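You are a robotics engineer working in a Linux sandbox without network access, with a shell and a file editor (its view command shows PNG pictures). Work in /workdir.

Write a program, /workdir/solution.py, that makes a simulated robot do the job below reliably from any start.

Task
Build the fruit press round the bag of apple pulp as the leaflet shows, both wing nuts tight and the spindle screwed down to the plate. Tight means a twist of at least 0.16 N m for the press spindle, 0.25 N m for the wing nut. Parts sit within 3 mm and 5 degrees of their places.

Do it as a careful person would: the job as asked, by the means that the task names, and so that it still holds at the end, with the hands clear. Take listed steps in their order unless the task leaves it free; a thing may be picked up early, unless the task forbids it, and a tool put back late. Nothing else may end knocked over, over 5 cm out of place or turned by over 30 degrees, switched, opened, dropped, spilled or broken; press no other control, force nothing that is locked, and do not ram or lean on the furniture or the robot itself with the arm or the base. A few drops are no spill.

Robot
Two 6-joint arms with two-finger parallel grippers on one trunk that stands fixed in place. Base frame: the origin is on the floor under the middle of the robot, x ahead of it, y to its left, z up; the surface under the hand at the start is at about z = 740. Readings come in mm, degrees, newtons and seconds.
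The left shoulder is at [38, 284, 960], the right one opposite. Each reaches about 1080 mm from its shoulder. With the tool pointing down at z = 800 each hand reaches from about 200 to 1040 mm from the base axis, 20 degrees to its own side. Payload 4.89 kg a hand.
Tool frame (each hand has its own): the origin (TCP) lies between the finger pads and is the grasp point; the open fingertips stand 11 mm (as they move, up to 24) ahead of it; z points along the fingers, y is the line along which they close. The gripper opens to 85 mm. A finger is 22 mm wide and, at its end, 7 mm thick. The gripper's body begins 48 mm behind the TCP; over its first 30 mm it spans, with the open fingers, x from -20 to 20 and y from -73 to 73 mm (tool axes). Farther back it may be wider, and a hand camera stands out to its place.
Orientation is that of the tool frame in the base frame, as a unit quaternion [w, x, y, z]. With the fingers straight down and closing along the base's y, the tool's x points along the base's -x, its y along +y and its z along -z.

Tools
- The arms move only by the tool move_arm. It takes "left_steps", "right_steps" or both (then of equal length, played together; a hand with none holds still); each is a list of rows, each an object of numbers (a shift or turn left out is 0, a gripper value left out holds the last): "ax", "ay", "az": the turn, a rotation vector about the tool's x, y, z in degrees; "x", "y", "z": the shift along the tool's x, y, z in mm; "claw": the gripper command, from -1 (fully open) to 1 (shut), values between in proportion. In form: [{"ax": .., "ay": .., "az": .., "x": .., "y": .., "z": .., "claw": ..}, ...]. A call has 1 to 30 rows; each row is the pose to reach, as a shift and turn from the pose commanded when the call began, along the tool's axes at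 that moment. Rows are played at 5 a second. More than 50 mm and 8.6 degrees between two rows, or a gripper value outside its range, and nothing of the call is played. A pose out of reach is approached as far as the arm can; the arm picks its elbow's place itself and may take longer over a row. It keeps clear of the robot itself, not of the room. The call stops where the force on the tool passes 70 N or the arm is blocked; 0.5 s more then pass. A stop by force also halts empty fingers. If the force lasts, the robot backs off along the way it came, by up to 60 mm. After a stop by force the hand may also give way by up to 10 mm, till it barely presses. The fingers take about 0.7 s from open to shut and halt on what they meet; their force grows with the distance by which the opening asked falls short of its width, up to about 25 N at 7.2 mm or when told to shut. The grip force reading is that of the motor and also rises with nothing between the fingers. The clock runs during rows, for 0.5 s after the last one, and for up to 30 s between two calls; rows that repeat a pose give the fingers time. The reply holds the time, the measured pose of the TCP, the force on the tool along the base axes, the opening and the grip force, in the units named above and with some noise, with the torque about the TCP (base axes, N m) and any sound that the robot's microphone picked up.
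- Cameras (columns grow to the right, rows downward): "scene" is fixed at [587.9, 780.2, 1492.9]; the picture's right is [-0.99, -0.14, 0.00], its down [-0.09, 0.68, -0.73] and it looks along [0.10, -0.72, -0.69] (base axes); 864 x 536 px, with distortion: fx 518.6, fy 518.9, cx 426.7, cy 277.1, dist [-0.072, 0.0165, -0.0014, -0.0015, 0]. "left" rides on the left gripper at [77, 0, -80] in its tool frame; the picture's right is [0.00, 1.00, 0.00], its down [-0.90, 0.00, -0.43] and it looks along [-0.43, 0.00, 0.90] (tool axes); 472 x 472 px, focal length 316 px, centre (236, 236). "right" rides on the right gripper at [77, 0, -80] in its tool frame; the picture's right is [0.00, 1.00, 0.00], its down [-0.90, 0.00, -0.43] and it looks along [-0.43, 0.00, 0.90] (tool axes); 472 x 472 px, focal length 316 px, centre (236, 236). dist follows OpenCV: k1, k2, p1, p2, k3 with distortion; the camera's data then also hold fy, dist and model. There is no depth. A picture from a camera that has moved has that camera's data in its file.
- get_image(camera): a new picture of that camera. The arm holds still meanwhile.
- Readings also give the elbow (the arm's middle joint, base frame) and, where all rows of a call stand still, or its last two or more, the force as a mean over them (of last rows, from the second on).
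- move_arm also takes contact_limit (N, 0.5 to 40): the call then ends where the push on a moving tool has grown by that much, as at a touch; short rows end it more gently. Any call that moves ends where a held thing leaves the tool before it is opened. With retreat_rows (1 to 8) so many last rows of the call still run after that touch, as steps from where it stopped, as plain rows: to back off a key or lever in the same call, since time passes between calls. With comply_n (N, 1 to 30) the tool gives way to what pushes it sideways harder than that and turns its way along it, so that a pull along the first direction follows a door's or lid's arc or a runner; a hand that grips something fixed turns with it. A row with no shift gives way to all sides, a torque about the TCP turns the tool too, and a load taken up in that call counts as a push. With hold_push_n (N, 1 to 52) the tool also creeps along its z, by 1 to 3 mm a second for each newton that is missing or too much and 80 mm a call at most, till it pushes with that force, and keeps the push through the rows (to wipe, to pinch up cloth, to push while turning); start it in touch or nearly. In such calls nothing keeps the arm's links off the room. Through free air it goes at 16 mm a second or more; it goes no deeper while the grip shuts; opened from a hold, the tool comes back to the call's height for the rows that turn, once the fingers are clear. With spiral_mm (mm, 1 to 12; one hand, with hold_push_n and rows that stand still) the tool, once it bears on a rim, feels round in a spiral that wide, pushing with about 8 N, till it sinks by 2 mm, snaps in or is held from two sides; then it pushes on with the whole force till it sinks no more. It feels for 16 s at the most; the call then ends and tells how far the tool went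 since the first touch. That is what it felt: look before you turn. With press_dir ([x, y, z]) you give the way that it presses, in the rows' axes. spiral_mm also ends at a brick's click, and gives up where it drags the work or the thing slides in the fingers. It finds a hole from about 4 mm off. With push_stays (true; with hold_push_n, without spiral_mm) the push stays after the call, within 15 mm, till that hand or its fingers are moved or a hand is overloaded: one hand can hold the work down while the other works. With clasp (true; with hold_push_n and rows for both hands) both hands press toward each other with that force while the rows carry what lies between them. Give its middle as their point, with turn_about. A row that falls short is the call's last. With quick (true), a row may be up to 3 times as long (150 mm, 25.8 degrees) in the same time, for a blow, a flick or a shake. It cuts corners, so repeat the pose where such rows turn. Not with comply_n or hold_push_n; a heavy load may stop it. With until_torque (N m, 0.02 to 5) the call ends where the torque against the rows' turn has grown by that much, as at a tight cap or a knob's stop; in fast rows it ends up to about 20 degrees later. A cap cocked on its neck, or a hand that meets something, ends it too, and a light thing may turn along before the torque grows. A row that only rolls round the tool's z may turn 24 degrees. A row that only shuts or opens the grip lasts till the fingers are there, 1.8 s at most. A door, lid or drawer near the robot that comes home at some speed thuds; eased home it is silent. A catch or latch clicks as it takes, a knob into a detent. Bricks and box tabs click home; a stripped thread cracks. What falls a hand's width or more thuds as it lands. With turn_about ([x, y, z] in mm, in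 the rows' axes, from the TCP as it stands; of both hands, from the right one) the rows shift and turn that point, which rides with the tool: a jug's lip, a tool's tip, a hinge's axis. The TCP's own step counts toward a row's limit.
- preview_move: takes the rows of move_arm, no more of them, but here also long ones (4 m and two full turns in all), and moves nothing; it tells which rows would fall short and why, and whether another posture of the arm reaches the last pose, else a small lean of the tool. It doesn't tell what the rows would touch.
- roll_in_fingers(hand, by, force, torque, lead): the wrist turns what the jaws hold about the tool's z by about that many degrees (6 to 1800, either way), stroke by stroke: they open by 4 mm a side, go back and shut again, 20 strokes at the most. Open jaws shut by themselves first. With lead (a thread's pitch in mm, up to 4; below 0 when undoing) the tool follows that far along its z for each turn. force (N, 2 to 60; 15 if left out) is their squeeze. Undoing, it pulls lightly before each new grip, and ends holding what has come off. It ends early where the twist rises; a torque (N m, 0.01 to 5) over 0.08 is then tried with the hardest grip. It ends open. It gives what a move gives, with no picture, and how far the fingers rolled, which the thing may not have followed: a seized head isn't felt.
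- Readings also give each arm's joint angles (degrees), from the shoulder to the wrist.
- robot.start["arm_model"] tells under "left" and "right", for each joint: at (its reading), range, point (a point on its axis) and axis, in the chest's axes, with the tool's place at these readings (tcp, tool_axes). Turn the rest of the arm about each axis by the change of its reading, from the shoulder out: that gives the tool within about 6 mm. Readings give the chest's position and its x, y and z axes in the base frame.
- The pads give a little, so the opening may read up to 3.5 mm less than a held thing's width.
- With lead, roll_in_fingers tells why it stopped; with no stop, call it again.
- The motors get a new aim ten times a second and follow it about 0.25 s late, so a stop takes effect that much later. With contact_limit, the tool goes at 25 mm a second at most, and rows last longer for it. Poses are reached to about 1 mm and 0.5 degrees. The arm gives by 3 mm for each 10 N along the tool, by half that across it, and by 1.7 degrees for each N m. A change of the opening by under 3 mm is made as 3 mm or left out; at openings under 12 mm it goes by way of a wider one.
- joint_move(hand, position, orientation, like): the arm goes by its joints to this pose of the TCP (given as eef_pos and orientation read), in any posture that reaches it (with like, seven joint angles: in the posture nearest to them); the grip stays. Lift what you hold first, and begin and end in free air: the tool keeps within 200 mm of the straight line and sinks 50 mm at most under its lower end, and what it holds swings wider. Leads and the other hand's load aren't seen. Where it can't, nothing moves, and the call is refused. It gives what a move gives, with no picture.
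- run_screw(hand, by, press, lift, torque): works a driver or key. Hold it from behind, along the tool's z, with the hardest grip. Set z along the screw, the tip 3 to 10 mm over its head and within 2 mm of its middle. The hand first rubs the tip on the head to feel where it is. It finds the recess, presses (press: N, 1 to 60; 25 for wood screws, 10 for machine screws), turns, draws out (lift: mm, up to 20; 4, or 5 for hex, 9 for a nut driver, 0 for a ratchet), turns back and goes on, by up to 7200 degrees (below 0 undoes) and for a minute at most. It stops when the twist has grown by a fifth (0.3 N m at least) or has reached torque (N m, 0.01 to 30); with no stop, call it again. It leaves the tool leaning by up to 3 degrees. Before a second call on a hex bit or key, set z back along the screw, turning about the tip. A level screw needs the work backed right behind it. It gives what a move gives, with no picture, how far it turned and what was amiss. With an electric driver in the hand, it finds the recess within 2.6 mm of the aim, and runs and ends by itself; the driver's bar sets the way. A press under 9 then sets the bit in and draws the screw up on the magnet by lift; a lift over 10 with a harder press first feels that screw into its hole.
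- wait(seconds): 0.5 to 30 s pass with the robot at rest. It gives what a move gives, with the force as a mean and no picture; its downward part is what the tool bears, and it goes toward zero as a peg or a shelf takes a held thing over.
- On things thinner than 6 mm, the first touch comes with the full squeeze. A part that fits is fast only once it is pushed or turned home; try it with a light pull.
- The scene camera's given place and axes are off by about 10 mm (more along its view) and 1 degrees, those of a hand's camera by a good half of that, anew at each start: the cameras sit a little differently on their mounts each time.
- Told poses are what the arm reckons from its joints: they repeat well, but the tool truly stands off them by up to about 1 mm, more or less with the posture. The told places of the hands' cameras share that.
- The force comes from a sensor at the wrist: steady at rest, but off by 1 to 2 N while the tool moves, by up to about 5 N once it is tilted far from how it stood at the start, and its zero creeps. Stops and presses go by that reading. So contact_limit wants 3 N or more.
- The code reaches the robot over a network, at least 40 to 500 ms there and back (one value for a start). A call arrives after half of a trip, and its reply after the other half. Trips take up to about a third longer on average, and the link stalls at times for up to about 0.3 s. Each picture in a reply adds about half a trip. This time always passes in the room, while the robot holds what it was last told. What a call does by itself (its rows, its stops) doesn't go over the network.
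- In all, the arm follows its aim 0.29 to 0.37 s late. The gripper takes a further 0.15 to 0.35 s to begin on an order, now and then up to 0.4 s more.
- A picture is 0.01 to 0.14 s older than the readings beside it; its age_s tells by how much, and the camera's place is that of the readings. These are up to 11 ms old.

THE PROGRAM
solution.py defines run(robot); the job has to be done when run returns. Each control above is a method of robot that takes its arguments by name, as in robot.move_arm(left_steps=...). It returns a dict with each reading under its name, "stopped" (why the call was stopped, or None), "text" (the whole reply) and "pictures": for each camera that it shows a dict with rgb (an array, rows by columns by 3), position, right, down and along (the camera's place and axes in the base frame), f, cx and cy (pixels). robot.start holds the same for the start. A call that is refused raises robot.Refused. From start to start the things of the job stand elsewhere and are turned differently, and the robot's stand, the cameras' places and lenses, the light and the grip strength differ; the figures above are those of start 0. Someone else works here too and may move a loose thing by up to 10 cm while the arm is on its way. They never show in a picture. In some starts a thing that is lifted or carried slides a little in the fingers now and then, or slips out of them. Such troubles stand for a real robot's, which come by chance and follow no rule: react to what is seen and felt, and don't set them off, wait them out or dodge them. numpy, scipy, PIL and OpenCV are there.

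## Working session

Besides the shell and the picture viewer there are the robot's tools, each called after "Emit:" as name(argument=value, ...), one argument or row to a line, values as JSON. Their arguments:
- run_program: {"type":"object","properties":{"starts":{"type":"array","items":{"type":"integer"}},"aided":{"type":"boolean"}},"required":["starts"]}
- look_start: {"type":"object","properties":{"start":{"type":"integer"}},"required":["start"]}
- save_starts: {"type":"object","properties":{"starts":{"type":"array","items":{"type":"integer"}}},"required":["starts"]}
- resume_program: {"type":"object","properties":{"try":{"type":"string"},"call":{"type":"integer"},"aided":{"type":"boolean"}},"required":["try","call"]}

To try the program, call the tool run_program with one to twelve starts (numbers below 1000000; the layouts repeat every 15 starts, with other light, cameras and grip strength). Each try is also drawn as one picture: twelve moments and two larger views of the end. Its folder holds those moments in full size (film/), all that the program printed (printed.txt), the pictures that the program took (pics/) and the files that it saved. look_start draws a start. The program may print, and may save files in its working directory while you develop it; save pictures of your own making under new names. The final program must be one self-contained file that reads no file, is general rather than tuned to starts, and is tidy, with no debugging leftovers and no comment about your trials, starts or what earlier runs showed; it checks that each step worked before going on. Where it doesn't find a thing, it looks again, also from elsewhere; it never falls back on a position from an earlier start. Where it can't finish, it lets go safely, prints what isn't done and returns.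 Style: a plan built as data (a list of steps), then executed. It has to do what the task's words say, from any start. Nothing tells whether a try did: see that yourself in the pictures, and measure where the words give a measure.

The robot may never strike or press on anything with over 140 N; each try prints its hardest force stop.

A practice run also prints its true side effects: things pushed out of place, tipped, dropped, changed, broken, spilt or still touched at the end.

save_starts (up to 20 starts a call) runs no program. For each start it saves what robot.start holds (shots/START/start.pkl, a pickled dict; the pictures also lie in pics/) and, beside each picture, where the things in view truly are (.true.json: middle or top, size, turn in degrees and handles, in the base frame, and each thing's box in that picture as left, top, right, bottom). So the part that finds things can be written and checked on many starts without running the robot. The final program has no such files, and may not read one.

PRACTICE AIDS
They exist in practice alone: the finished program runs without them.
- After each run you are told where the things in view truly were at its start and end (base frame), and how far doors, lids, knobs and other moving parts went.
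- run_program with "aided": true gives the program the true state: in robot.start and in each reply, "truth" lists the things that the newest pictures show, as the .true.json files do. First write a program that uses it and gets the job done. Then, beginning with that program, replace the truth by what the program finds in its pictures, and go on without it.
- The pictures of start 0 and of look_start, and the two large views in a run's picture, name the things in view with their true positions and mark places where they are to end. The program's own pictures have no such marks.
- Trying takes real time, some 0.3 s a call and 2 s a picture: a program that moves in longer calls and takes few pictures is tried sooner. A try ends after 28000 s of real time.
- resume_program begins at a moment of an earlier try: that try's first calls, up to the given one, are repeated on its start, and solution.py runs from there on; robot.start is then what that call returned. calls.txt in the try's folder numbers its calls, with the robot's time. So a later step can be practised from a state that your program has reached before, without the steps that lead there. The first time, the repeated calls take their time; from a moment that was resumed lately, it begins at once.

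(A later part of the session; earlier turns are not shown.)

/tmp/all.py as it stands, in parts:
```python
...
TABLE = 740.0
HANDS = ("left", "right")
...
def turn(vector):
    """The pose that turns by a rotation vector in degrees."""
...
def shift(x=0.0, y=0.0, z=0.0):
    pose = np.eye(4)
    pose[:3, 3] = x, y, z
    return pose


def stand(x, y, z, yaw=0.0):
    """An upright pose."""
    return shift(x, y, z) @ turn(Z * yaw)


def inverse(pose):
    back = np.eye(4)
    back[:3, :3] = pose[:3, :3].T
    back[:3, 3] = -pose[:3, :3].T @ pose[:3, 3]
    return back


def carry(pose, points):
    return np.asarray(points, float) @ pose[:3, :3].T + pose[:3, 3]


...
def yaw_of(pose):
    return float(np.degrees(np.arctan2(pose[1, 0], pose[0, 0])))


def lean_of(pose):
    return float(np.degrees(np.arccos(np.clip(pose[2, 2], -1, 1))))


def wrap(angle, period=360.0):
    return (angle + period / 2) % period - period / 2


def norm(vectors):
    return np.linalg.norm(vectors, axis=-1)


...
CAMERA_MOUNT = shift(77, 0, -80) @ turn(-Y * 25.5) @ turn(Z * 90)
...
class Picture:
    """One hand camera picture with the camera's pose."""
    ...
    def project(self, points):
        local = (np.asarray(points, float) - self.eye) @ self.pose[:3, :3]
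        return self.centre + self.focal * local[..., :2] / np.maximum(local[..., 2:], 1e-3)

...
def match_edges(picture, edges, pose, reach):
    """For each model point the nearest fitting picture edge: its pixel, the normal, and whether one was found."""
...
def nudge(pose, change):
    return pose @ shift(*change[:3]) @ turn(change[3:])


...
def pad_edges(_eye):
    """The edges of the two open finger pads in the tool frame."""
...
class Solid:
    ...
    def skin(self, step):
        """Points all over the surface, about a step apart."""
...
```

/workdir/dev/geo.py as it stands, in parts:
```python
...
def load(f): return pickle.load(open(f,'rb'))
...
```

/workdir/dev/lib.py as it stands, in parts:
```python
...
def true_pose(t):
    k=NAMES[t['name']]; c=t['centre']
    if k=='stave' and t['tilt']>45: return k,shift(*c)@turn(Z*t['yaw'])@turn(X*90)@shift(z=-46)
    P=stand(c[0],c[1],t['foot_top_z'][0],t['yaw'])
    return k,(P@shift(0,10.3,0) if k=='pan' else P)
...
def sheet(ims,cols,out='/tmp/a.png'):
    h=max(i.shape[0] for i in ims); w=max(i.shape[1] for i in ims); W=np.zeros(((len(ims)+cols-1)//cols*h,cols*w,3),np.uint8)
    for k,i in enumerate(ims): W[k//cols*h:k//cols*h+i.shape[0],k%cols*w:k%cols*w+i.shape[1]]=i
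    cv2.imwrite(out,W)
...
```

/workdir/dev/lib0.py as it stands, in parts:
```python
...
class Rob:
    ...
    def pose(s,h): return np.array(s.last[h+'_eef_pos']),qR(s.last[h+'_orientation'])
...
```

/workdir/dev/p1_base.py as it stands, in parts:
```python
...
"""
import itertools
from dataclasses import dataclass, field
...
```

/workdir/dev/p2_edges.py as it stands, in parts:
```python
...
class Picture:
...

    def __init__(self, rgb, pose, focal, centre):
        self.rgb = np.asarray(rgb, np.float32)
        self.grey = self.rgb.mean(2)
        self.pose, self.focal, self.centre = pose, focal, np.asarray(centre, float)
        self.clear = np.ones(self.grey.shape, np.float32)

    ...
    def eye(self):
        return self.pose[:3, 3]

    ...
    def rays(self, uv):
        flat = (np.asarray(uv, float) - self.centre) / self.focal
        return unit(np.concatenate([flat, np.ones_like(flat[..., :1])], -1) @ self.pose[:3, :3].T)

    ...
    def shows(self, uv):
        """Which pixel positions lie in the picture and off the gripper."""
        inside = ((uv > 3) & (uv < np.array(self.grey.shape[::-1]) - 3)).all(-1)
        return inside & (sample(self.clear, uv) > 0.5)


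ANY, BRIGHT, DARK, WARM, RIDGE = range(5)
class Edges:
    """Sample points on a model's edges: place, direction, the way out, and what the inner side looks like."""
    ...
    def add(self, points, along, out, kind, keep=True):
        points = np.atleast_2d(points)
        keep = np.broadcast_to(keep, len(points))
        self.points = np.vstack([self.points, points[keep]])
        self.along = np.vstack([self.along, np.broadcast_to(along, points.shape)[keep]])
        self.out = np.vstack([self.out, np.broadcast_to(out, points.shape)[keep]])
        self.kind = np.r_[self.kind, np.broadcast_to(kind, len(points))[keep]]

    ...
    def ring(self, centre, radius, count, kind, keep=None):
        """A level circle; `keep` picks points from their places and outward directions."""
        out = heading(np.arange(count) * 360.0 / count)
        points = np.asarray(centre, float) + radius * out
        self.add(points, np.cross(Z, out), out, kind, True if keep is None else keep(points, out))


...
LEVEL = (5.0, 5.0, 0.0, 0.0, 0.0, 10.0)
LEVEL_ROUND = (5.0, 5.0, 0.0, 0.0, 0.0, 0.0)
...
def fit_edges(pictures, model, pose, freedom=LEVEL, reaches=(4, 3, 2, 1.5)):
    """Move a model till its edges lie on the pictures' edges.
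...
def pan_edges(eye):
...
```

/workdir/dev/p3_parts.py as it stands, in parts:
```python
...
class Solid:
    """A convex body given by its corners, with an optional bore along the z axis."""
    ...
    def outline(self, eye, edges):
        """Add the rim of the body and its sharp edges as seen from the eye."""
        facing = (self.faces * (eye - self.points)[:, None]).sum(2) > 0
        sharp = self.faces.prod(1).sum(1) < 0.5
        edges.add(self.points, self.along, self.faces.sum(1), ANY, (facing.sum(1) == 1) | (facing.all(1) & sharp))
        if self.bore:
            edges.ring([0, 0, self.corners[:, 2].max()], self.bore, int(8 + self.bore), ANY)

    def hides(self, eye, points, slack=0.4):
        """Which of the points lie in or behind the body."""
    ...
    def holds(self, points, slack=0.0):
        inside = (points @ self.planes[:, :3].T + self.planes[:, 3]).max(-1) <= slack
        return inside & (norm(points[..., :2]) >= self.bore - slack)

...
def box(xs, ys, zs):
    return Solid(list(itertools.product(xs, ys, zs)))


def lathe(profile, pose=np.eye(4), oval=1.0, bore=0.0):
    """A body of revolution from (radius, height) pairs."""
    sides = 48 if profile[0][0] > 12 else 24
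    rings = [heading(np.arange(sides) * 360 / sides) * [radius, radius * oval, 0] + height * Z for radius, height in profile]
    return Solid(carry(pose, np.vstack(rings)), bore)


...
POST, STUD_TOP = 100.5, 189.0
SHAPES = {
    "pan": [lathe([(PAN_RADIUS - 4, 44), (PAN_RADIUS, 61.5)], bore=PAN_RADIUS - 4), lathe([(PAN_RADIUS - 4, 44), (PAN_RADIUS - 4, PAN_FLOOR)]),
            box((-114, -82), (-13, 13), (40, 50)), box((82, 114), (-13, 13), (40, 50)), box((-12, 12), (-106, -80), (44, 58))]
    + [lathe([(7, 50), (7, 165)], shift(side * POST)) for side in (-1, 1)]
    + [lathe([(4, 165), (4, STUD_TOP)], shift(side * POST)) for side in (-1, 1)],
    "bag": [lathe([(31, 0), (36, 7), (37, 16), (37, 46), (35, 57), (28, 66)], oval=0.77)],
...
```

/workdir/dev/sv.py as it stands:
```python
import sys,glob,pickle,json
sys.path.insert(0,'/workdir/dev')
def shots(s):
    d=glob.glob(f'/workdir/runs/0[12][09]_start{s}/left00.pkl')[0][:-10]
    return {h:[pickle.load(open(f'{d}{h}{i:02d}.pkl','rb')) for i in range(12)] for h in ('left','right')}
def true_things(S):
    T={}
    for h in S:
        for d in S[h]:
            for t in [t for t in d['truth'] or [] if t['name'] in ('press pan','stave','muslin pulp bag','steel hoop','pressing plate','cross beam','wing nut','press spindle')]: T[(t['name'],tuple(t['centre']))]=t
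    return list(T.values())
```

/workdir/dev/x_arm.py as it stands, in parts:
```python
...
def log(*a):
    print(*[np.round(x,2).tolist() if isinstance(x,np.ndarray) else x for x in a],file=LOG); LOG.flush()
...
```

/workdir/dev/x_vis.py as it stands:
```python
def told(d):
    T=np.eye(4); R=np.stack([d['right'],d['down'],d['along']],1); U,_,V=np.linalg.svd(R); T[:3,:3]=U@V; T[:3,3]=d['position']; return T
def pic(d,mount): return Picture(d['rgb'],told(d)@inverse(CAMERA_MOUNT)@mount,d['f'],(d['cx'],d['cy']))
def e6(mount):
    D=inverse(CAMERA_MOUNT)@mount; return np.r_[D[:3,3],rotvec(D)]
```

```bash
cd /workdir
cat >> dev/p3_parts.py <<'EOF'


def finger_tip(opening):
    """How far the fingertips stand ahead of the TCP."""
    return float(np.interp(opening, [0, 30, 60, 85], [24, 23.6, 18.8, 11]))


@functools.lru_cache(maxsize=None)
def finger_solids(opening):
    tip, face = finger_tip(opening), opening / 2
    solids = []
    for side in (-1, 1):
        layers = [[(8, face, face + 7, tip), (11, face, face + 10, tip - 5), (11, face, face + 14, tip - 12), (11, face, face + 16, tip - 38)],
                  [(14, face + 6, face + 22, tip - 30), (20, face + 3, face + 33, tip - 42), (20, 8, 56 + 0.22 * opening, -58), (20, 8, 56 + 0.22 * opening, -90)]]
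        for layer in layers:
            solids.append(Solid([(sign * x, side * y, z) for x, *ys, z in layer for y in ys for sign in (-1, 1)], step=99))
    return solids


HAND_SOLIDS = [box((-30, 30), (-40, 40), (-100, -50)), lathe([(42, -230), (42, -88)]),
               box((68, 102), (-17, 17), (-117, -79)), box((30, 90), (-12, 12), (-135, -100)), box((-55, -30), (-20, 20), (-119, -82))]
EOF
sed -i 's/^import itertools/import functools\nimport itertools/' dev/p1_base.py
cat > /tmp/t3.py <<'EOF'
import sys; sys.path.insert(0,'/workdir/dev')
from lib import *
MM=pickle.load(open('/workdir/dev/mounts.pkl','rb')); ims=[]
for f,h in [('009_start0/st_i0','left'),('011_start0/hoop_i','left'),('011_start0/plate_on','right'),('009_start0/bag_g','right'),('011_start0/staves','left'),('019_start0/right01','right')]:
    d=pickle.load(open(f'/workdir/runs/{f}.pkl','rb')); p=Picture(d['rgb'],MM[0,h],d['f'],(d['cx'],d['cy'])); w=d['reply'][h+'_opening']
    im=np.ascontiguousarray(d['rgb'][...,::-1])
    for s in finger_solids(round(w))+HAND_SOLIDS[:1]:
        cv2.polylines(im,[cv2.convexHull(p.project(s.corners).clip(-3000,3000).astype(np.int32))],True,(0,0,255),1)
    ims.append(im[200:]); print(w)
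sheet(ims,3)
EOF
python3 /tmp/t3.py
```

```text
10.0
20.8
40.0
57.2
85.2
85.2
```

View /tmp/a.png

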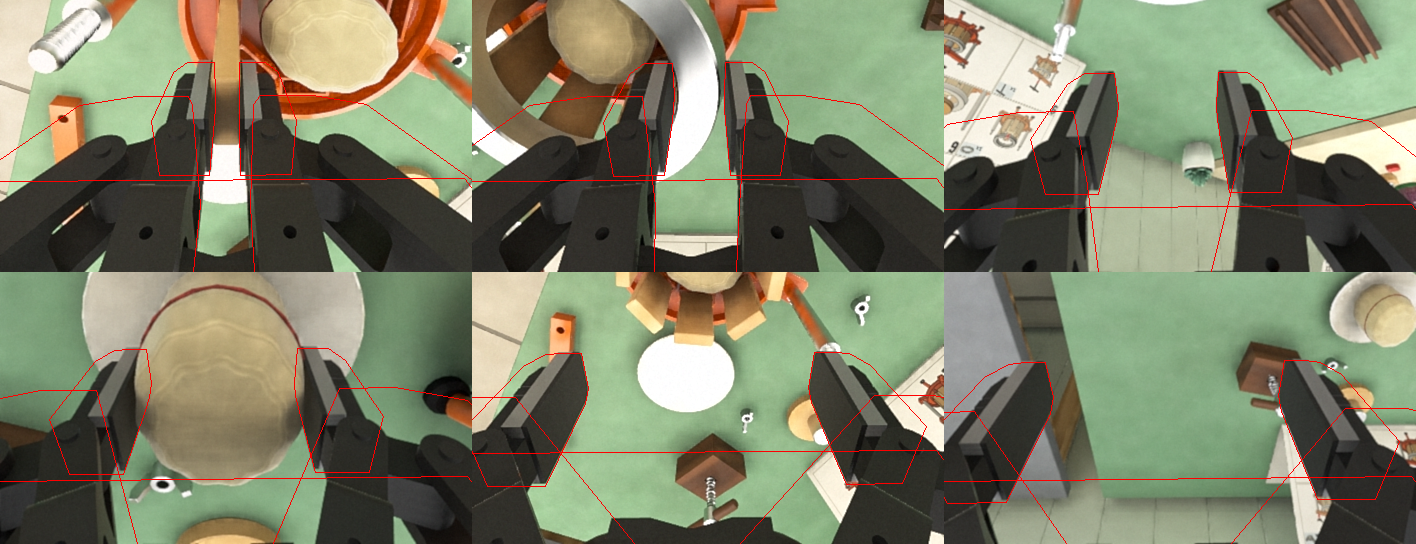

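```bash
cd /workdir; python3 - <<'EOF'
s=open('dev/p3_parts.py').read()
s=s.replace("(14, face + 6, face + 22, tip - 30), (20, face + 3, face + 33, tip - 42)","(14, face + 6, face + 22, tip - 37), (20, face + 3, face + 33, tip - 46)")
s=s.replace("box((-30, 30), (-40, 40), (-100, -50))","box((-20, 20), (-40, 40), (-100, -48))")
open('dev/p3_parts.py','w').write(s)
EOF
cat > dev/p4_see.py <<'EOF'


# ---------------------------------------------------------------- finding the parts

@dataclass(eq=False)
class Part:
    kind: str
    pose: np.ndarray


def marks_of(kind, eye):
    """The edges of a part that a camera at the eye can expect to see, in the part's frame."""
    edges = pan_edges(eye) if kind == "pan" else Edges()
    for solid in SHAPES[kind][-2:] if kind == "pan" else SHAPES[kind]:
        solid.outline(eye, edges)
    if kind == "beam":
        for side in (-1, 1):
            edges.ring([side * POST, 0, 15], 4.75, 10, ANY)
    return edges


def model_of(part, others=()):
    """The part's edges, less those that it or the others hide."""
    near = [other for other in others if other is not part and norm(other.pose[:3, 3] - part.pose[:3, 3]) < 230]

    def model(eye):
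        edges = marks_of(part.kind, eye)
        hidden = np.zeros(len(edges.points), bool)
        for solid in SHAPES[part.kind]:
            hidden |= solid.hides(eye, edges.points, 1.5 if part.kind == "pan" else 0.4)
        for other in near:
            into = inverse(other.pose) @ part.pose
            for solid in SHAPES[other.kind]:
                hidden |= solid.hides(carry(into, eye), carry(into, edges.points), -0.5)
        seen = Edges()
        seen.add(edges.points, edges.along, edges.out, edges.kind, ~hidden)
        return seen
    return model


def mask_gripper(picture, mount, opening):
    """Mark the pixels that the fingers cover."""
    onboard = Picture(picture.rgb, mount, picture.focal, picture.centre)
    for solid in finger_solids(round(opening)):
        cv2.fillConvexPoly(picture.clear, cv2.convexHull(onboard.project(solid.corners).clip(-3000, 3000).astype(np.int32)), 0)
    picture.clear[-32:] = 0


def table_tint(pictures):
    """The table's red and blue against its green in one camera, as logarithms."""
    pixels = np.log(np.vstack([picture.rgb[:300:4, ::4].reshape(-1, 3) for picture in pictures]) + 4)
    tints = pixels[:, [0, 2]] - pixels[:, 1:2]
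    return np.median(tints[(tints < -0.08).all(1)], 0)


def colour_maps(picture):
    """For each colour, where the picture shows it."""
    pixels = np.log(cv2.GaussianBlur(picture.rgb, (0, 0), 0.6) + 4)
    red, blue = np.moveaxis(pixels[..., [0, 2]] - pixels[..., 1:2] - picture.tint, 2, 0)
    green = (red < 0.12) & (abs(blue) < 0.12)
    light = pixels.mean(2) - np.median(pixels[..., 1][green] if green.sum() > 500 else pixels[..., 1])
    return {"green": green, "white": (red > 0.1) & (red < 0.34) & (blue > 0.08) & (light > -0.25),
            "wood": (red > 0.18) & (red < 0.56) & (blue < 0.04) & (blue > -0.4) & (light > -0.6) & ((blue < -0.1) | (light > -0.3)),
            "orange": (red > 0.6) | ((red > 0.45) & (blue > -0.06) & (light > -0.3)),
            "brown": (red > 0.28) & (red < 0.65) & (blue > -0.1) & (light < -0.3)}


CELL, CORNER, CELLS = 1.5, np.array([540.0, -750.0]), (440, 1120)
FLAT = turn(X * 90) @ shift(z=-46)
ON_EDGE = turn(Y * 90) @ shift(z=-46)


@dataclass
class Look:
    """How a kind of part may lie, and the colours of level cuts through it there."""
    kind: str
    rest: np.ndarray
    period: float
    cuts: tuple
    freedom: tuple = LEVEL


LOOKS = [Look("pan", np.eye(4), 360, ((48, "orange"),)),
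         Look("hoop", np.eye(4), 0, ((15.5, "white"),), LEVEL_ROUND),
         Look("plate", np.eye(4), 0, ((12.5, "wood"), (42.5, "white")), LEVEL_ROUND),
         Look("bag", shift(z=3), 180, ((60, "wood"),), (5, 5, 3, 0, 0, 10)),
         Look("beam", np.eye(4), 180, ((14.5, "orange"),)),
         Look("spindle", shift(z=6), 180, ((94, "brown"), (102.5, "white"))),
         Look("stave", np.eye(4), 180, ((91.5, "wood"), (75, "wood")), (5, 5, 5, 0, 0, 10)),
         Look("stave", shift(z=5) @ FLAT, 180, ((9.5, "wood"),), (5, 5, 5, 5, 10, 20)),
         Look("nut", np.eye(4), 180, ((11.5, "white"), (19.5, "white")))]
COUNTS = {"stave": 8, "nut": 2}


class Survey:
    """What a set of pictures from above says about level cuts through the work table."""

    def __init__(self, pictures):
        self.pictures = pictures
        self.colours = [colour_maps(picture) for picture in pictures]
        pixels = np.stack(np.meshgrid(*[np.arange(n) + 0.5 for n in pictures[0].grey.shape[::-1]]), -1)
        self.weights = [np.float32(np.clip((-picture.rays(pixels)[..., 2] - 0.55) / 0.25, 0, 1) * picture.clear) for picture in pictures]
        self.green = self.cut(0, "green")
        count, labels, stats, _ = cv2.connectedComponentsWithStats(cv2.erode(np.uint8(self.green > 0.6), np.ones((3, 3))))
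        self.table = np.zeros(CELLS, np.uint8)
        cv2.fillConvexPoly(self.table, cv2.convexHull(cv2.findNonZero(np.uint8(labels == 1 + stats[1:, 4].argmax()))), 1)

    def cut(self, height, colour):
        """For each cell at this height over the table, the share of the pictures that show the colour there."""
        total = np.zeros((*CELLS, 2), np.float32)
        for picture, colours, weight in zip(self.pictures, self.colours, self.weights):
            frame = np.stack([Y * CELL, X * CELL, np.r_[CORNER, TABLE + height] - picture.eye], 1)
            lens = np.array([[picture.focal, 0, picture.centre[0] - 0.5], [0, picture.focal, picture.centre[1] - 0.5], Z])
            total += cv2.warpPerspective(np.dstack([colours[colour] * weight, weight]), lens @ picture.pose[:3, :3].T @ frame,
                                         CELLS[::-1], flags=cv2.INTER_LINEAR | cv2.WARP_INVERSE_MAP)
        return total[..., 0] / np.maximum(total[..., 1], 0.6)

    def guesses(self, look, count):
        """Poses at which the cuts agree best with the look, each with its score."""
        solids = SHAPES[look.kind]
        radius = max(norm(carry(look.rest, solid.corners)[:, :2]).max() for solid in solids)
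        span = np.arange(-int(radius / CELL) - 7, int(radius / CELL) + 8) * CELL
        best, best_yaw = np.zeros((2, *CELLS), np.float32)
        stencils = []
        for height, colour in look.cuts:
            cells = carry(inverse(look.rest), np.stack(np.meshgrid(span, span, [height], indexing="ij"), -1)[:, :, 0])
            inside = np.float32(np.any([solid.holds(cells, 0.3) for solid in solids], 0))
            around = cv2.dilate(inside, disc(5)) - cv2.dilate(inside, disc(1))
            stencils.append((self.cut(height, colour), inside / inside.sum() - around / around.sum()))
        for yaw in np.arange(0, look.period or 1, min(15, 260 / radius)):
            spin = cv2.getRotationMatrix2D((len(span) // 2,) * 2, yaw, 1)
            score = np.mean([cv2.filter2D(cut, -1, cv2.warpAffine(stencil, spin, stencil.shape)) for cut, stencil in stencils], 0)
            best_yaw[score > best] = yaw
            best = np.maximum(best, score)
        best *= self.table
        rows, columns = np.nonzero((best == cv2.dilate(best, disc(6))) & (best > 0.15))
        peaks = sorted(zip(best[rows, columns], rows, columns), reverse=True)[:count]
        return [(score, stand(*(CORNER + CELL * np.array([i, j])), TABLE, best_yaw[i, j]) @ look.rest) for score, i, j in peaks]

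    def views_of(self, pose, count=6):
        """The pictures that show a place from nearest."""
        place = pose[:3, 3]
        showing = [picture for picture in self.pictures if picture.shows(picture.project(place))]
        return sorted(showing, key=lambda picture: norm(picture.eye - place))[:count]


def disc(radius):
    return cv2.getStructuringElement(cv2.MORPH_ELLIPSE, (2 * radius + 1,) * 2)
EOF
python3 - <<'EOF'
s=open('/workdir/dev/p2_edges.py').read()
s=s.replace("""    def __init__(self, rgb, pose, focal, centre):""","""    def __init__(self, rgb, pose, focal, centre, tint=None):""").replace("""        self.pose, self.focal, self.centre = pose, focal, np.asarray(centre, float)
""","""        self.pose, self.focal, self.centre, self.tint = pose, focal, np.asarray(centre, float), tint
""")
open('/workdir/dev/p2_edges.py','w').write(s)
EOF
cat >> dev/lib.py <<'EOF'
def survey_pics(s,idx=None):
    MM=pickle.load(open('/workdir/dev/mounts.pkl','rb')); S=shots(s); out=[]
    for h in HANDS:
        P=[pic(d,MM[s,h]) for i,d in enumerate(S[h]) if idx is None or i in idx[h]]; t=table_tint(P)
        for p in P: p.tint=t; mask_gripper(p,MM[s,h],85)
        out+=P
    return out,[true_pose(t) for t in true_things(S)]
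def mid(k,P): return carry(P,[0,0,46 if k=='stave' else 0])
EOF
cat > /tmp/t4.py <<'EOF'
import sys; sys.path.insert(0,'/workdir/dev')
from lib import *
for s in map(int,sys.argv[1:]):
    P,TT=survey_pics(s); t=time.time(); V=Survey(P)
    for look in LOOKS:
        o=[]
        for sc,G in V.guesses(look,COUNTS.get(look.kind,1)+2):
            part=Part(look.kind,G); F,sh=fit_edges(V.views_of(G),model_of(part),G,look.freedom)
            d=min(norm(mid(k,T)-mid(k,F)) for k,T in TT if k==look.kind)
            o.append(f'{sc:.2f}/{sh:.2f}'+(f'({d:.1f})' if d<8 else 'X'))
        print(s,look.kind,*o)
    print(time.time()-t)
ims=[np.uint8(np.dstack([V.cut(h,'white'),V.cut(h,'wood'),V.cut(h,'orange')])*255) for h in (10,91)]+[np.uint8(np.dstack([V.green*200,V.green*255,V.table*90]))]
sheet(ims,1)
EOF
python3 /tmp/t4.py 2
```

```text
Traceback (most recent call last):
  File "/tmp/t4.py", line 8, in <module>
    part=Part(look.kind,G); F,sh=fit_edges(V.views_of(G),model_of(part),G,look.freedom)
                                           ~~~~~~~~~~^^^
  File "/tmp/all.py", line 605, in views_of
    showing = [picture for picture in self.pictures if picture.shows(picture.project(place))]
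                                                       ~~~~~~~~~~~~~^^^^^^^^^^^^^^^^^^^^^^^^
  File "/tmp/all.py", line 201, in shows
    return inside & (sample(self.clear, uv) > 0.5)
                     ~~~~~~^^^^^^^^^^^^^^^^
  File "/tmp/all.py", line 170, in sample
    return values.reshape(-1, *image.shape[2:])[:len(flat)].reshape(*uv.shape[:-1], *image.shape[2:])
           ~~~~~~~~~~~~~~~~~~~~~~~~~~~~~~~~~~~~~~~~~~~~~~~~~~~~~~~~^^^^^^^^^^^^^^^^^^^^^^^^^^^^^^^^^^
TypeError: reshape() takes exactly 1 argument (0 given)
```

View /tmp/a.png

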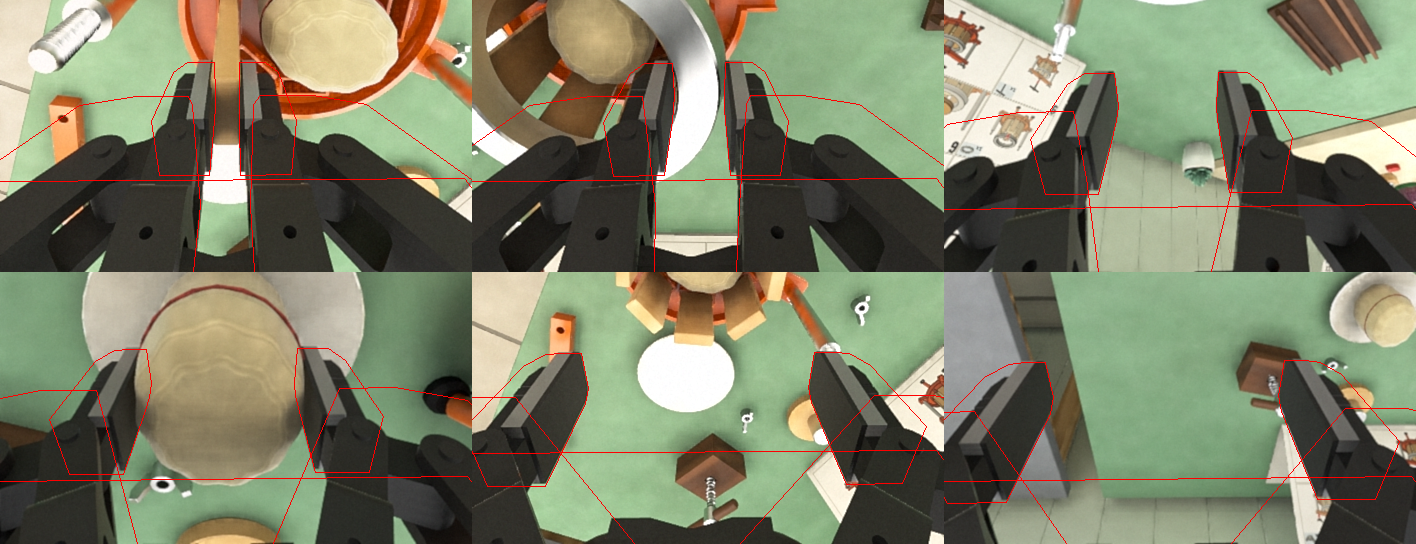

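```bash
cd /workdir; sed -i 's/\[:len(flat)\].reshape(\*uv.shape\[:-1\], \*image.shape\[2:\])/[:len(flat)].reshape(uv.shape[:-1] + image.shape[2:])/' dev/p2_edges.py; python3 /tmp/t4.py 2
```

```text
2 pan 0.57/0.78(0.6) 0.53/0.17X 0.17/0.04X
2 hoop 0.94/0.80(1.6) 0.59/0.50X 0.20/0.15X
2 plate 0.86/0.65(1.1) 0.24/0.14X 0.24/0.20X
2 bag 0.77/0.67(3.3) 0.42/0.04X 0.37/0.12X
2 beam 0.75/0.75(0.7) 0.34/0.43X 0.26/0.31X
2 spindle 0.59/0.59(1.7) 0.30/0.27X 0.27/0.33X
2 stave 0.57/0.73(1.4) 0.54/0.64(1.4) 0.53/0.68(1.7) 0.52/0.70(1.3) 0.51/0.69(1.9) 0.50/0.21X 0.46/0.11X 0.42/0.63(0.7) 0.37/0.22X 0.24/0.18X
2 stave 0.75/0.74(1.4) 0.69/0.67(1.2) 0.43/0.23X 0.43/0.20X 0.43/0.19X 0.37/0.21X 0.35/0.29X 0.31/0.17X 0.28/0.17X 0.27/0.21X
2 nut 0.72/0.75(0.6) 0.63/0.78(1.0) 0.50/0.25X 0.38/0.20X
14.726320266723633
```

```bash
cd /workdir; python3 - <<'EOF'
s=open('dev/p4_see.py').read()
s=s.replace('''

def disc(radius):''','''
    def find(self, kind, count, known):
        """Up to `count` parts of this kind that are not among the known ones."""
        found = []
        for look in (look for look in LOOKS if look.kind == kind):
            for score, guess in self.guesses(look, COUNTS.get(kind, 1) + 4):
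                part = Part(kind, guess)
                if score > 0.2 and not any(overlap(part, other) > 0.5 for other in known):
                    views = self.views_of(guess)
                    part.pose, _ = fit_edges(views, model_of(part, known), guess, look.freedom, (6, 4, 3))
                    part.pose, share = fit_edges(views, model_of(part, known), part.pose, look.freedom, (3, 2, 1.5))
                    if share > 0.4 and score * share > 0.16:
                        found.append((share + 0.5 * score, part))
        parts = []
        for _, part in sorted(found, key=lambda entry: -entry[0]):
            if len(parts) < count and not any(overlap(part, other) > 0.15 for other in parts + known):
                parts.append(part)
        return parts

    def clutter(self, parts):
        """Heights over the table of what is neither bare table nor one of the parts."""
        unknown = np.uint8(self.green < 0.15) & self.table
        unknown[cv2.dilate(np.uint8(height_map(parts) > 0), disc(3)) > 0] = 0
        unknown = cv2.morphologyEx(unknown, cv2.MORPH_OPEN, disc(2))
        heights = np.float32(unknown) * 23
        for part in parts:
            if part.kind in ("bag", "spindle") and part.pose[2, 3] < TABLE + 15:
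                heights[cell_distances(part.pose) < 60] *= 41 / 23 if part.kind == "spindle" else 1
        tall = cv2.morphologyEx(np.uint8(self.cut(130, "green") < 0.05), cv2.MORPH_OPEN, disc(8)) & unknown
        return np.where(tall, 200, heights).astype(np.float32)


def disc(radius):''')
s+='''

@functools.lru_cache(maxsize=None)
def skin_of(kind, step):
    return np.vstack([solid.skin(step) for solid in SHAPES[kind]])


def overlap(part, other):
    """The share of a part's surface that lies inside another part."""
    if norm(part.pose[:3, 3] - other.pose[:3, 3]) > 250:
        return 0.0
    points = carry(inverse(other.pose) @ part.pose, skin_of(part.kind, 6))
    return float(np.any([solid.holds(points, 1.0) for solid in SHAPES[other.kind]], 0).mean())


def cells_of(points):
    """Row and column of the map cells under these points."""
    index = np.round((points[..., :2] - CORNER) / CELL).astype(int)
    return index[..., 0].clip(0, CELLS[0] - 1), index[..., 1].clip(0, CELLS[1] - 1)


def cell_distances(pose):
    x, y = (CORNER[k] + CELL * np.arange(CELLS[k]) - pose[k, 3] for k in (0, 1))
    return np.hypot(x[:, None], y)


def height_map(parts):
    """The height of the parts over each cell of the table."""
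    heights = np.zeros(CELLS, np.float32)
    for part in parts:
        points = carry(part.pose, skin_of(part.kind, 2))
        np.maximum.at(heights, cells_of(points), points[:, 2] - TABLE)
    return cv2.morphologyEx(heights, cv2.MORPH_CLOSE, np.ones((2, 2)))
'''
open('dev/p4_see.py','w').write(s)
EOF
cat > /tmp/t5.py <<'EOF'
import sys; sys.path.insert(0,'/workdir/dev')
from lib import *
cv2.setNumThreads(1)
idx=None
if os.environ.get('SUB'): idx=eval(os.environ['SUB'])
for s in map(int,sys.argv[1:]):
    P,TT=survey_pics(s,idx); t=time.time(); V=Survey(P); known=[]; o=[]; E=[]
    for kind in ('pan','hoop','plate','bag','beam','spindle','stave','nut'):
        f=V.find(kind,COUNTS.get(kind,1),known); known+=f
        if len(f)<COUNTS.get(kind,1): o.append(f'MISSING {kind}')
        for p in f:
            T=min((T for k,T in TT if k==kind),key=lambda T:norm(mid(kind,T)-mid(kind,p.pose))); d=mid(kind,p.pose)-mid(kind,T)
            a=0 if kind in('hoop','plate') else wrap(yaw_of(p.pose)-yaw_of(T),360 if kind=='pan' else 180)
            E.append((kind+('L' if lean_of(T)>45 else ''),np.r_[d,a]))
            if norm(d)>2.5 or abs(a)>3: o.append(f'{kind}{d}{a:.1f}')
            if lean_of(T)>45: o.append(f'lying up={p.pose[2,:3]}')
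    pickle.dump(([(p.kind,p.pose) for p in known],V.clutter(known),V.table,E),open(f'/tmp/found{s}.pkl','wb'))
    print(s,f'{time.time()-t:.0f}s',*o,flush=True)
EOF
export OMP_NUM_THREADS=1 OPENBLAS_NUM_THREADS=1; (python3 /tmp/t5.py 0 1 2 3 4 5 6 7 > /tmp/o1 2>&1 &  python3 /tmp/t5.py 8 9 10 11 12 13 14 > /tmp/o2 2>&1; wait); cat /tmp/o1 /tmp/o2
cat > /tmp/t6.py <<'EOF'
import sys; sys.path.insert(0,'/workdir/dev')
from lib import *
ims=[]; EE={}
for s in range(15):
    K,C,T,E=pickle.load(open(f'/tmp/found{s}.pkl','rb')); H=height_map([Part(*k) for k in K])
    for k,e in E: EE.setdefault(k,[]).append(e)
    im=np.uint8(np.dstack([np.where(C>0,120+C*.6,0),T*70+np.where(H>0,100,0),np.where(H>0,100+H*.8,0)]).clip(0,255)); im=cv2.resize(im,None,fx=.47,fy=.47,interpolation=cv2.INTER_AREA); cv2.putText(im,str(s),(5,20),0,.6,(255,255,255)); ims.append(im)
sheet(ims,3)
for k,e in EE.items(): print(k,np.mean(e,0),np.std(e,0))
EOF
python3 /tmp/t6.py
```

```text
0 20s
1 20s lying up=[ 0.    1.   -0.01]
2 19s bag[-1.48  1.26  3.06]-3.8 lying up=[-0.05  1.   -0.  ] lying up=[ 0.38  0.93 -0.01] stave[-0.63 -1.15 -0.14]4.1 stave[-0.8  -0.65  1.37]-3.2 stave[-1.24 -0.7  -0.3 ]-5.1
3 18s bag[0.16 0.9  1.94]5.3
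4 20s lying up=[-0.02  1.   -0.  ]
5 18s
6 18s
7 18s MISSING stave
8 21s
9 19s lying up=[-0.04  1.   -0.  ] lying up=[-0.01  1.   -0.01]
10 19s lying up=[-0.  1. -0.]
11 18s bag[0.79 2.03 1.49]1.5 stave[ 1.32  2.17 -0.52]1.6
12 19s hoop[-0.52  2.6   0.  ]0.0 plate[-1.25  2.55  0.  ]0.0 beam[-1.15  2.92  0.  ]-0.5 spindle[-1.    2.52  0.  ]0.2 stave[ 0.52  2.31 -1.67]0.6 nut[-1.5   2.42  0.  ]-1.1 nut[1.43 2.63 0.  ]-0.4
13 18s
14 19s bag[0.14 0.21 1.31]-3.8
pan [ 0.25  0.53  0.   -0.06] [0.62 1.   0.   0.24]
hoop [0.01 0.4  0.   0.  ] [0.78 1.16 0.   0.  ]
plate [0.09 0.23 0.   0.  ] [0.62 0.87 0.   0.  ]
bag [-0.05  0.47  1.31 -0.02] [0.74 0.85 0.82 2.5 ]
beam [ 0.04  0.07  0.   -0.03] [0.49 0.92 0.   0.25]
spindle [-0.19  0.42  0.   -0.07] [0.61 0.83 0.   0.2 ]
stave [ 0.31  0.46 -0.25 -0.06] [0.67 0.98 0.73 1.18]
nut [-0.02  0.22  0.   -0.05] [0.6  0.88 0.   0.52]
staveL [ 0.03 -0.37  0.01 -0.32] [0.48 0.77 0.78 0.22]
```

View /tmp/a.png

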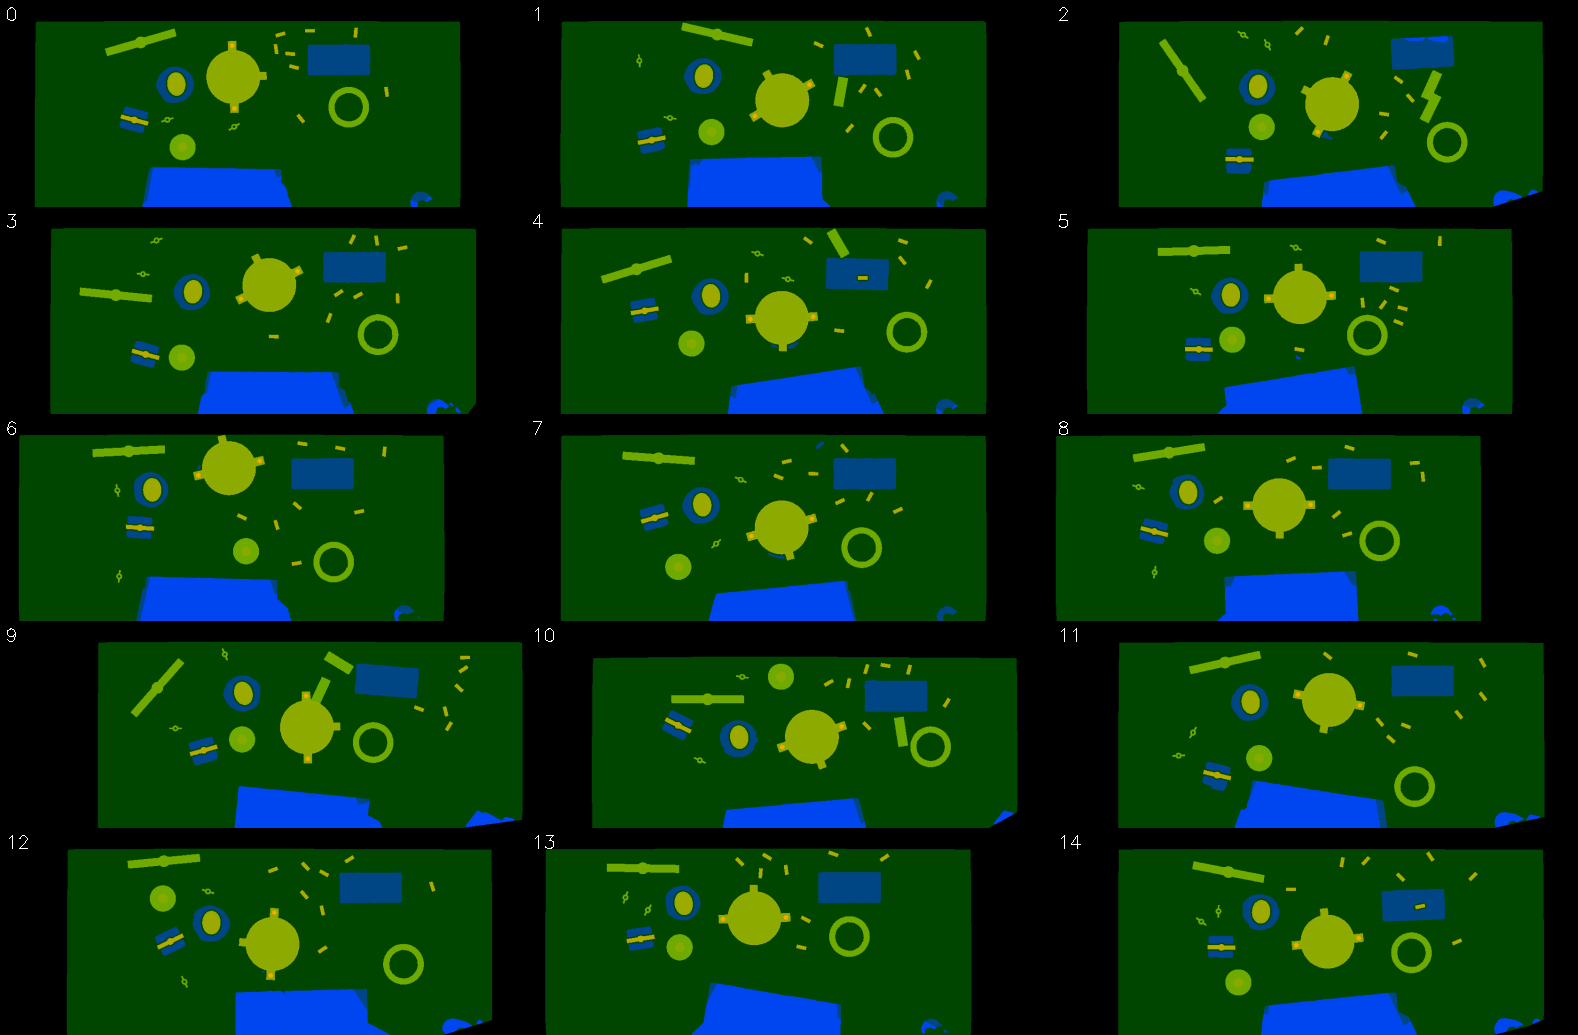

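```bash
cd /workdir; export OMP_NUM_THREADS=1 OPENBLAS_NUM_THREADS=1
cp /tmp/t5.py dev/t_find.py; cp /tmp/t6.py dev/t_maps.py
cat > /tmp/t7.py <<'EOF'
import sys; sys.path.insert(0,'/workdir/dev')
from lib import *
P,TT=survey_pics(7); V=Survey(P); look=LOOKS[6]
for sc,G in V.guesses(look,16):
    part=Part('stave',G); F,sh=fit_edges(V.views_of(G),model_of(part),G,look.freedom,(6,4,3,3,2,1.5)); print(G[:2,3],round(yaw_of(G)),f'{sc:.2f} {sh:.2f}',F[:3,3],round(yaw_of(F)))
MM=pickle.load(open('/workdir/dev/mounts.pkl','rb'))
for s in (12,11,2,0,7,3):
  K=pickle.load(open(f'/tmp/found{s}.pkl','rb'))[0]; S=shots(s); TT=[true_pose(t) for t in true_things(S)]
  for h in HANDS:
    parts=[Part(*k) for k in K if k[0] in('pan','hoop','beam','nut','plate')]; M0=MM[s,h]; x=np.zeros(6+3*len(parts))
    med=np.median([d['rgb'] for d in S[h]],0); d0=S[h][0]
    def cams(x): return nudge(M0,x[:6])
    def ps(x): return [nudge(p.pose,[x[6+3*i],x[7+3*i],0,0,0,x[8+3*i]]) for i,p in enumerate(parts)]
    tools=[told(d)@inverse(CAMERA_MOUNT) for d in S[h]]+[np.eye(4)]
    pics=[pic(d,M0) for d in S[h]]+[Picture(med,M0,d0['f'],(d0['cx'],d0['cy']))]
    for p in pics[:-1]: mask_gripper(p,M0,85)
    for reach in (3,2,1.5,1.5):
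        obs=[]
        for p,T in zip(pics,tools): p.pose=T@cams(x)
        for j,p in enumerate(pics[:-1]):
            for i,Q in enumerate(ps(x)):
                if p.shows(p.project(Q[:3,3])) and norm(p.eye-Q[:3,3])<520:
                    e=model_of(parts[i])(carry(inverse(Q),p.eye)); uv,n,hit,_=match_edges(p,e,Q,reach); obs.append((j,i,e.points[hit],uv[hit],n[hit],(20/max(20,hit.sum()))**.5))
        e=pad_edges(None); uv,n,hit,_=match_edges(pics[-1],e,np.eye(4),reach); obs.append((-1,-1,e.points[hit],uv[hit],n[hit],1.5))
        def res(x):
            for p,T in zip(pics,tools): p.pose=T@cams(x)
            Q=ps(x)+[np.eye(4)]
            return np.concatenate([((pics[j].project(carry(Q[i],pt))-uv)*n).sum(1) for j,i,pt,uv,n,w in obs])
        W=np.concatenate([np.full(len(o[2]),o[5]**2) for o in obs])
        for it in range(2):
            r=res(x); J=np.stack([(res(x+.01*e)-r)/.01 for e in np.eye(len(x))],1); w=W/(1+(r/(.25*reach))**2)
            x-=np.linalg.solve(J.T@(J*w[:,None])+.01*np.eye(len(x)),J.T@(r*w)+.01*x)
    seen={o[1] for o in obs}
    err=[min((Q[:2,3]-T[:2,3] for k,T in TT if k==p.kind),key=norm) for i,(p,Q) in enumerate(zip(parts,ps(x))) if sum(o[1]==i for o in obs)>2]
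    print(s,h,x[:6],'err',np.mean(err,0),np.std(err,0),len(err))
EOF
python3 /tmp/t7.py
```

```text
[846.  433.5] 120 0.58 0.79 [845.25 434.81 738.67] 115
[738.  54.] 75 0.57 0.83 [738.58  53.86 738.88] 70
[801. 345.] 150 0.55 0.85 [801.48 345.02 738.95] 151
[688.5  79.5] 105 0.54 0.78 [689.27  80.09 738.74] 104
[817.5 249. ] 120 0.53 0.85 [817.11 250.1  738.81] 115
[729. 165.] 90 0.53 0.78 [728.39 164.75 738.64] 87
[646.5 264. ] 30 0.50 0.77 [646.96 264.46 738.95] 41
[1114.5  678. ] 75 0.46 0.08 [1112.04  680.44  741.33] 63
[1156.5  225. ] 90 0.44 0.26 [1157.85  227.14  738.66] 88
[1149.  684.] 60 0.40 0.14 [1144.64  682.47  745.33] 59
[1141.5  675. ] 45 0.39 0.08 [1140.83  672.47  742.53] 48
[639. 180.] 165 0.27 0.39 [637.71 181.6  740.91] 156
[1104.  -54.] 0 0.26 0.25 [1101.54  -53.84  742.38] 5
[1140.  147.] 45 0.23 0.18 [1137.46  145.23  740.98] 57
[942.  718.5] 15 0.23 0.18 [944.13 717.23 743.17] 2
[1002.  -277.5] 0 0.22 0.24 [1001.81 -281.    745.48] 1
12 left [ 0.14  0.17 -0.06  0.09 -0.06  0.03] err [0.78 2.26] [0.69 0.22] 3
12 right [-0.3  -0.    0.03 -0.01  0.09 -0.12] err [-0.65  2.63] [0.29 0.24] 4
11 left [-0.03  0.08 -0.04  0.05  0.01 -0.01] err [0.78 1.92] [0.27 0.  ] 2
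11 right [ 0.15 -0.1   0.04 -0.07 -0.05  0.06] err [ 0.21 -0.3 ] [0.36 0.29] 5
2 left [-0.14  0.2  -0.11  0.11  0.05 -0.05] err [-0.91 -0.85] [0.16 0.46] 3
2 right [-0.2   0.25 -0.11  0.13  0.06 -0.08] err [-0.07  0.91] [0.4  0.06] 4
0 left [ 0.04  0.1  -0.03  0.06 -0.02  0.01] err [0.64 0.72] [0.31 0.12] 3
0 right [ 0.07 -0.01  0.01 -0.01 -0.02  0.03] err [0.24 0.33] [0.25 0.35] 5
7 left [-0.16 -0.11  0.06 -0.06  0.05 -0.05] err [-0.07  0.42] [0.21 0.25] 3
7 right [ 0.21 -0.01 -0.   -0.02 -0.07  0.08] err [-0.42 -1.09] [0.22 0.31] 5
3 left [-0.06  0.36 -0.15  0.22  0.02 -0.03] err [1.14 0.01] [0.23 0.55] 2
3 right [ 0.03  0.08 -0.03  0.04 -0.01  0.  ] err [-0.22  0.16] [0.26 0.34] 5
```

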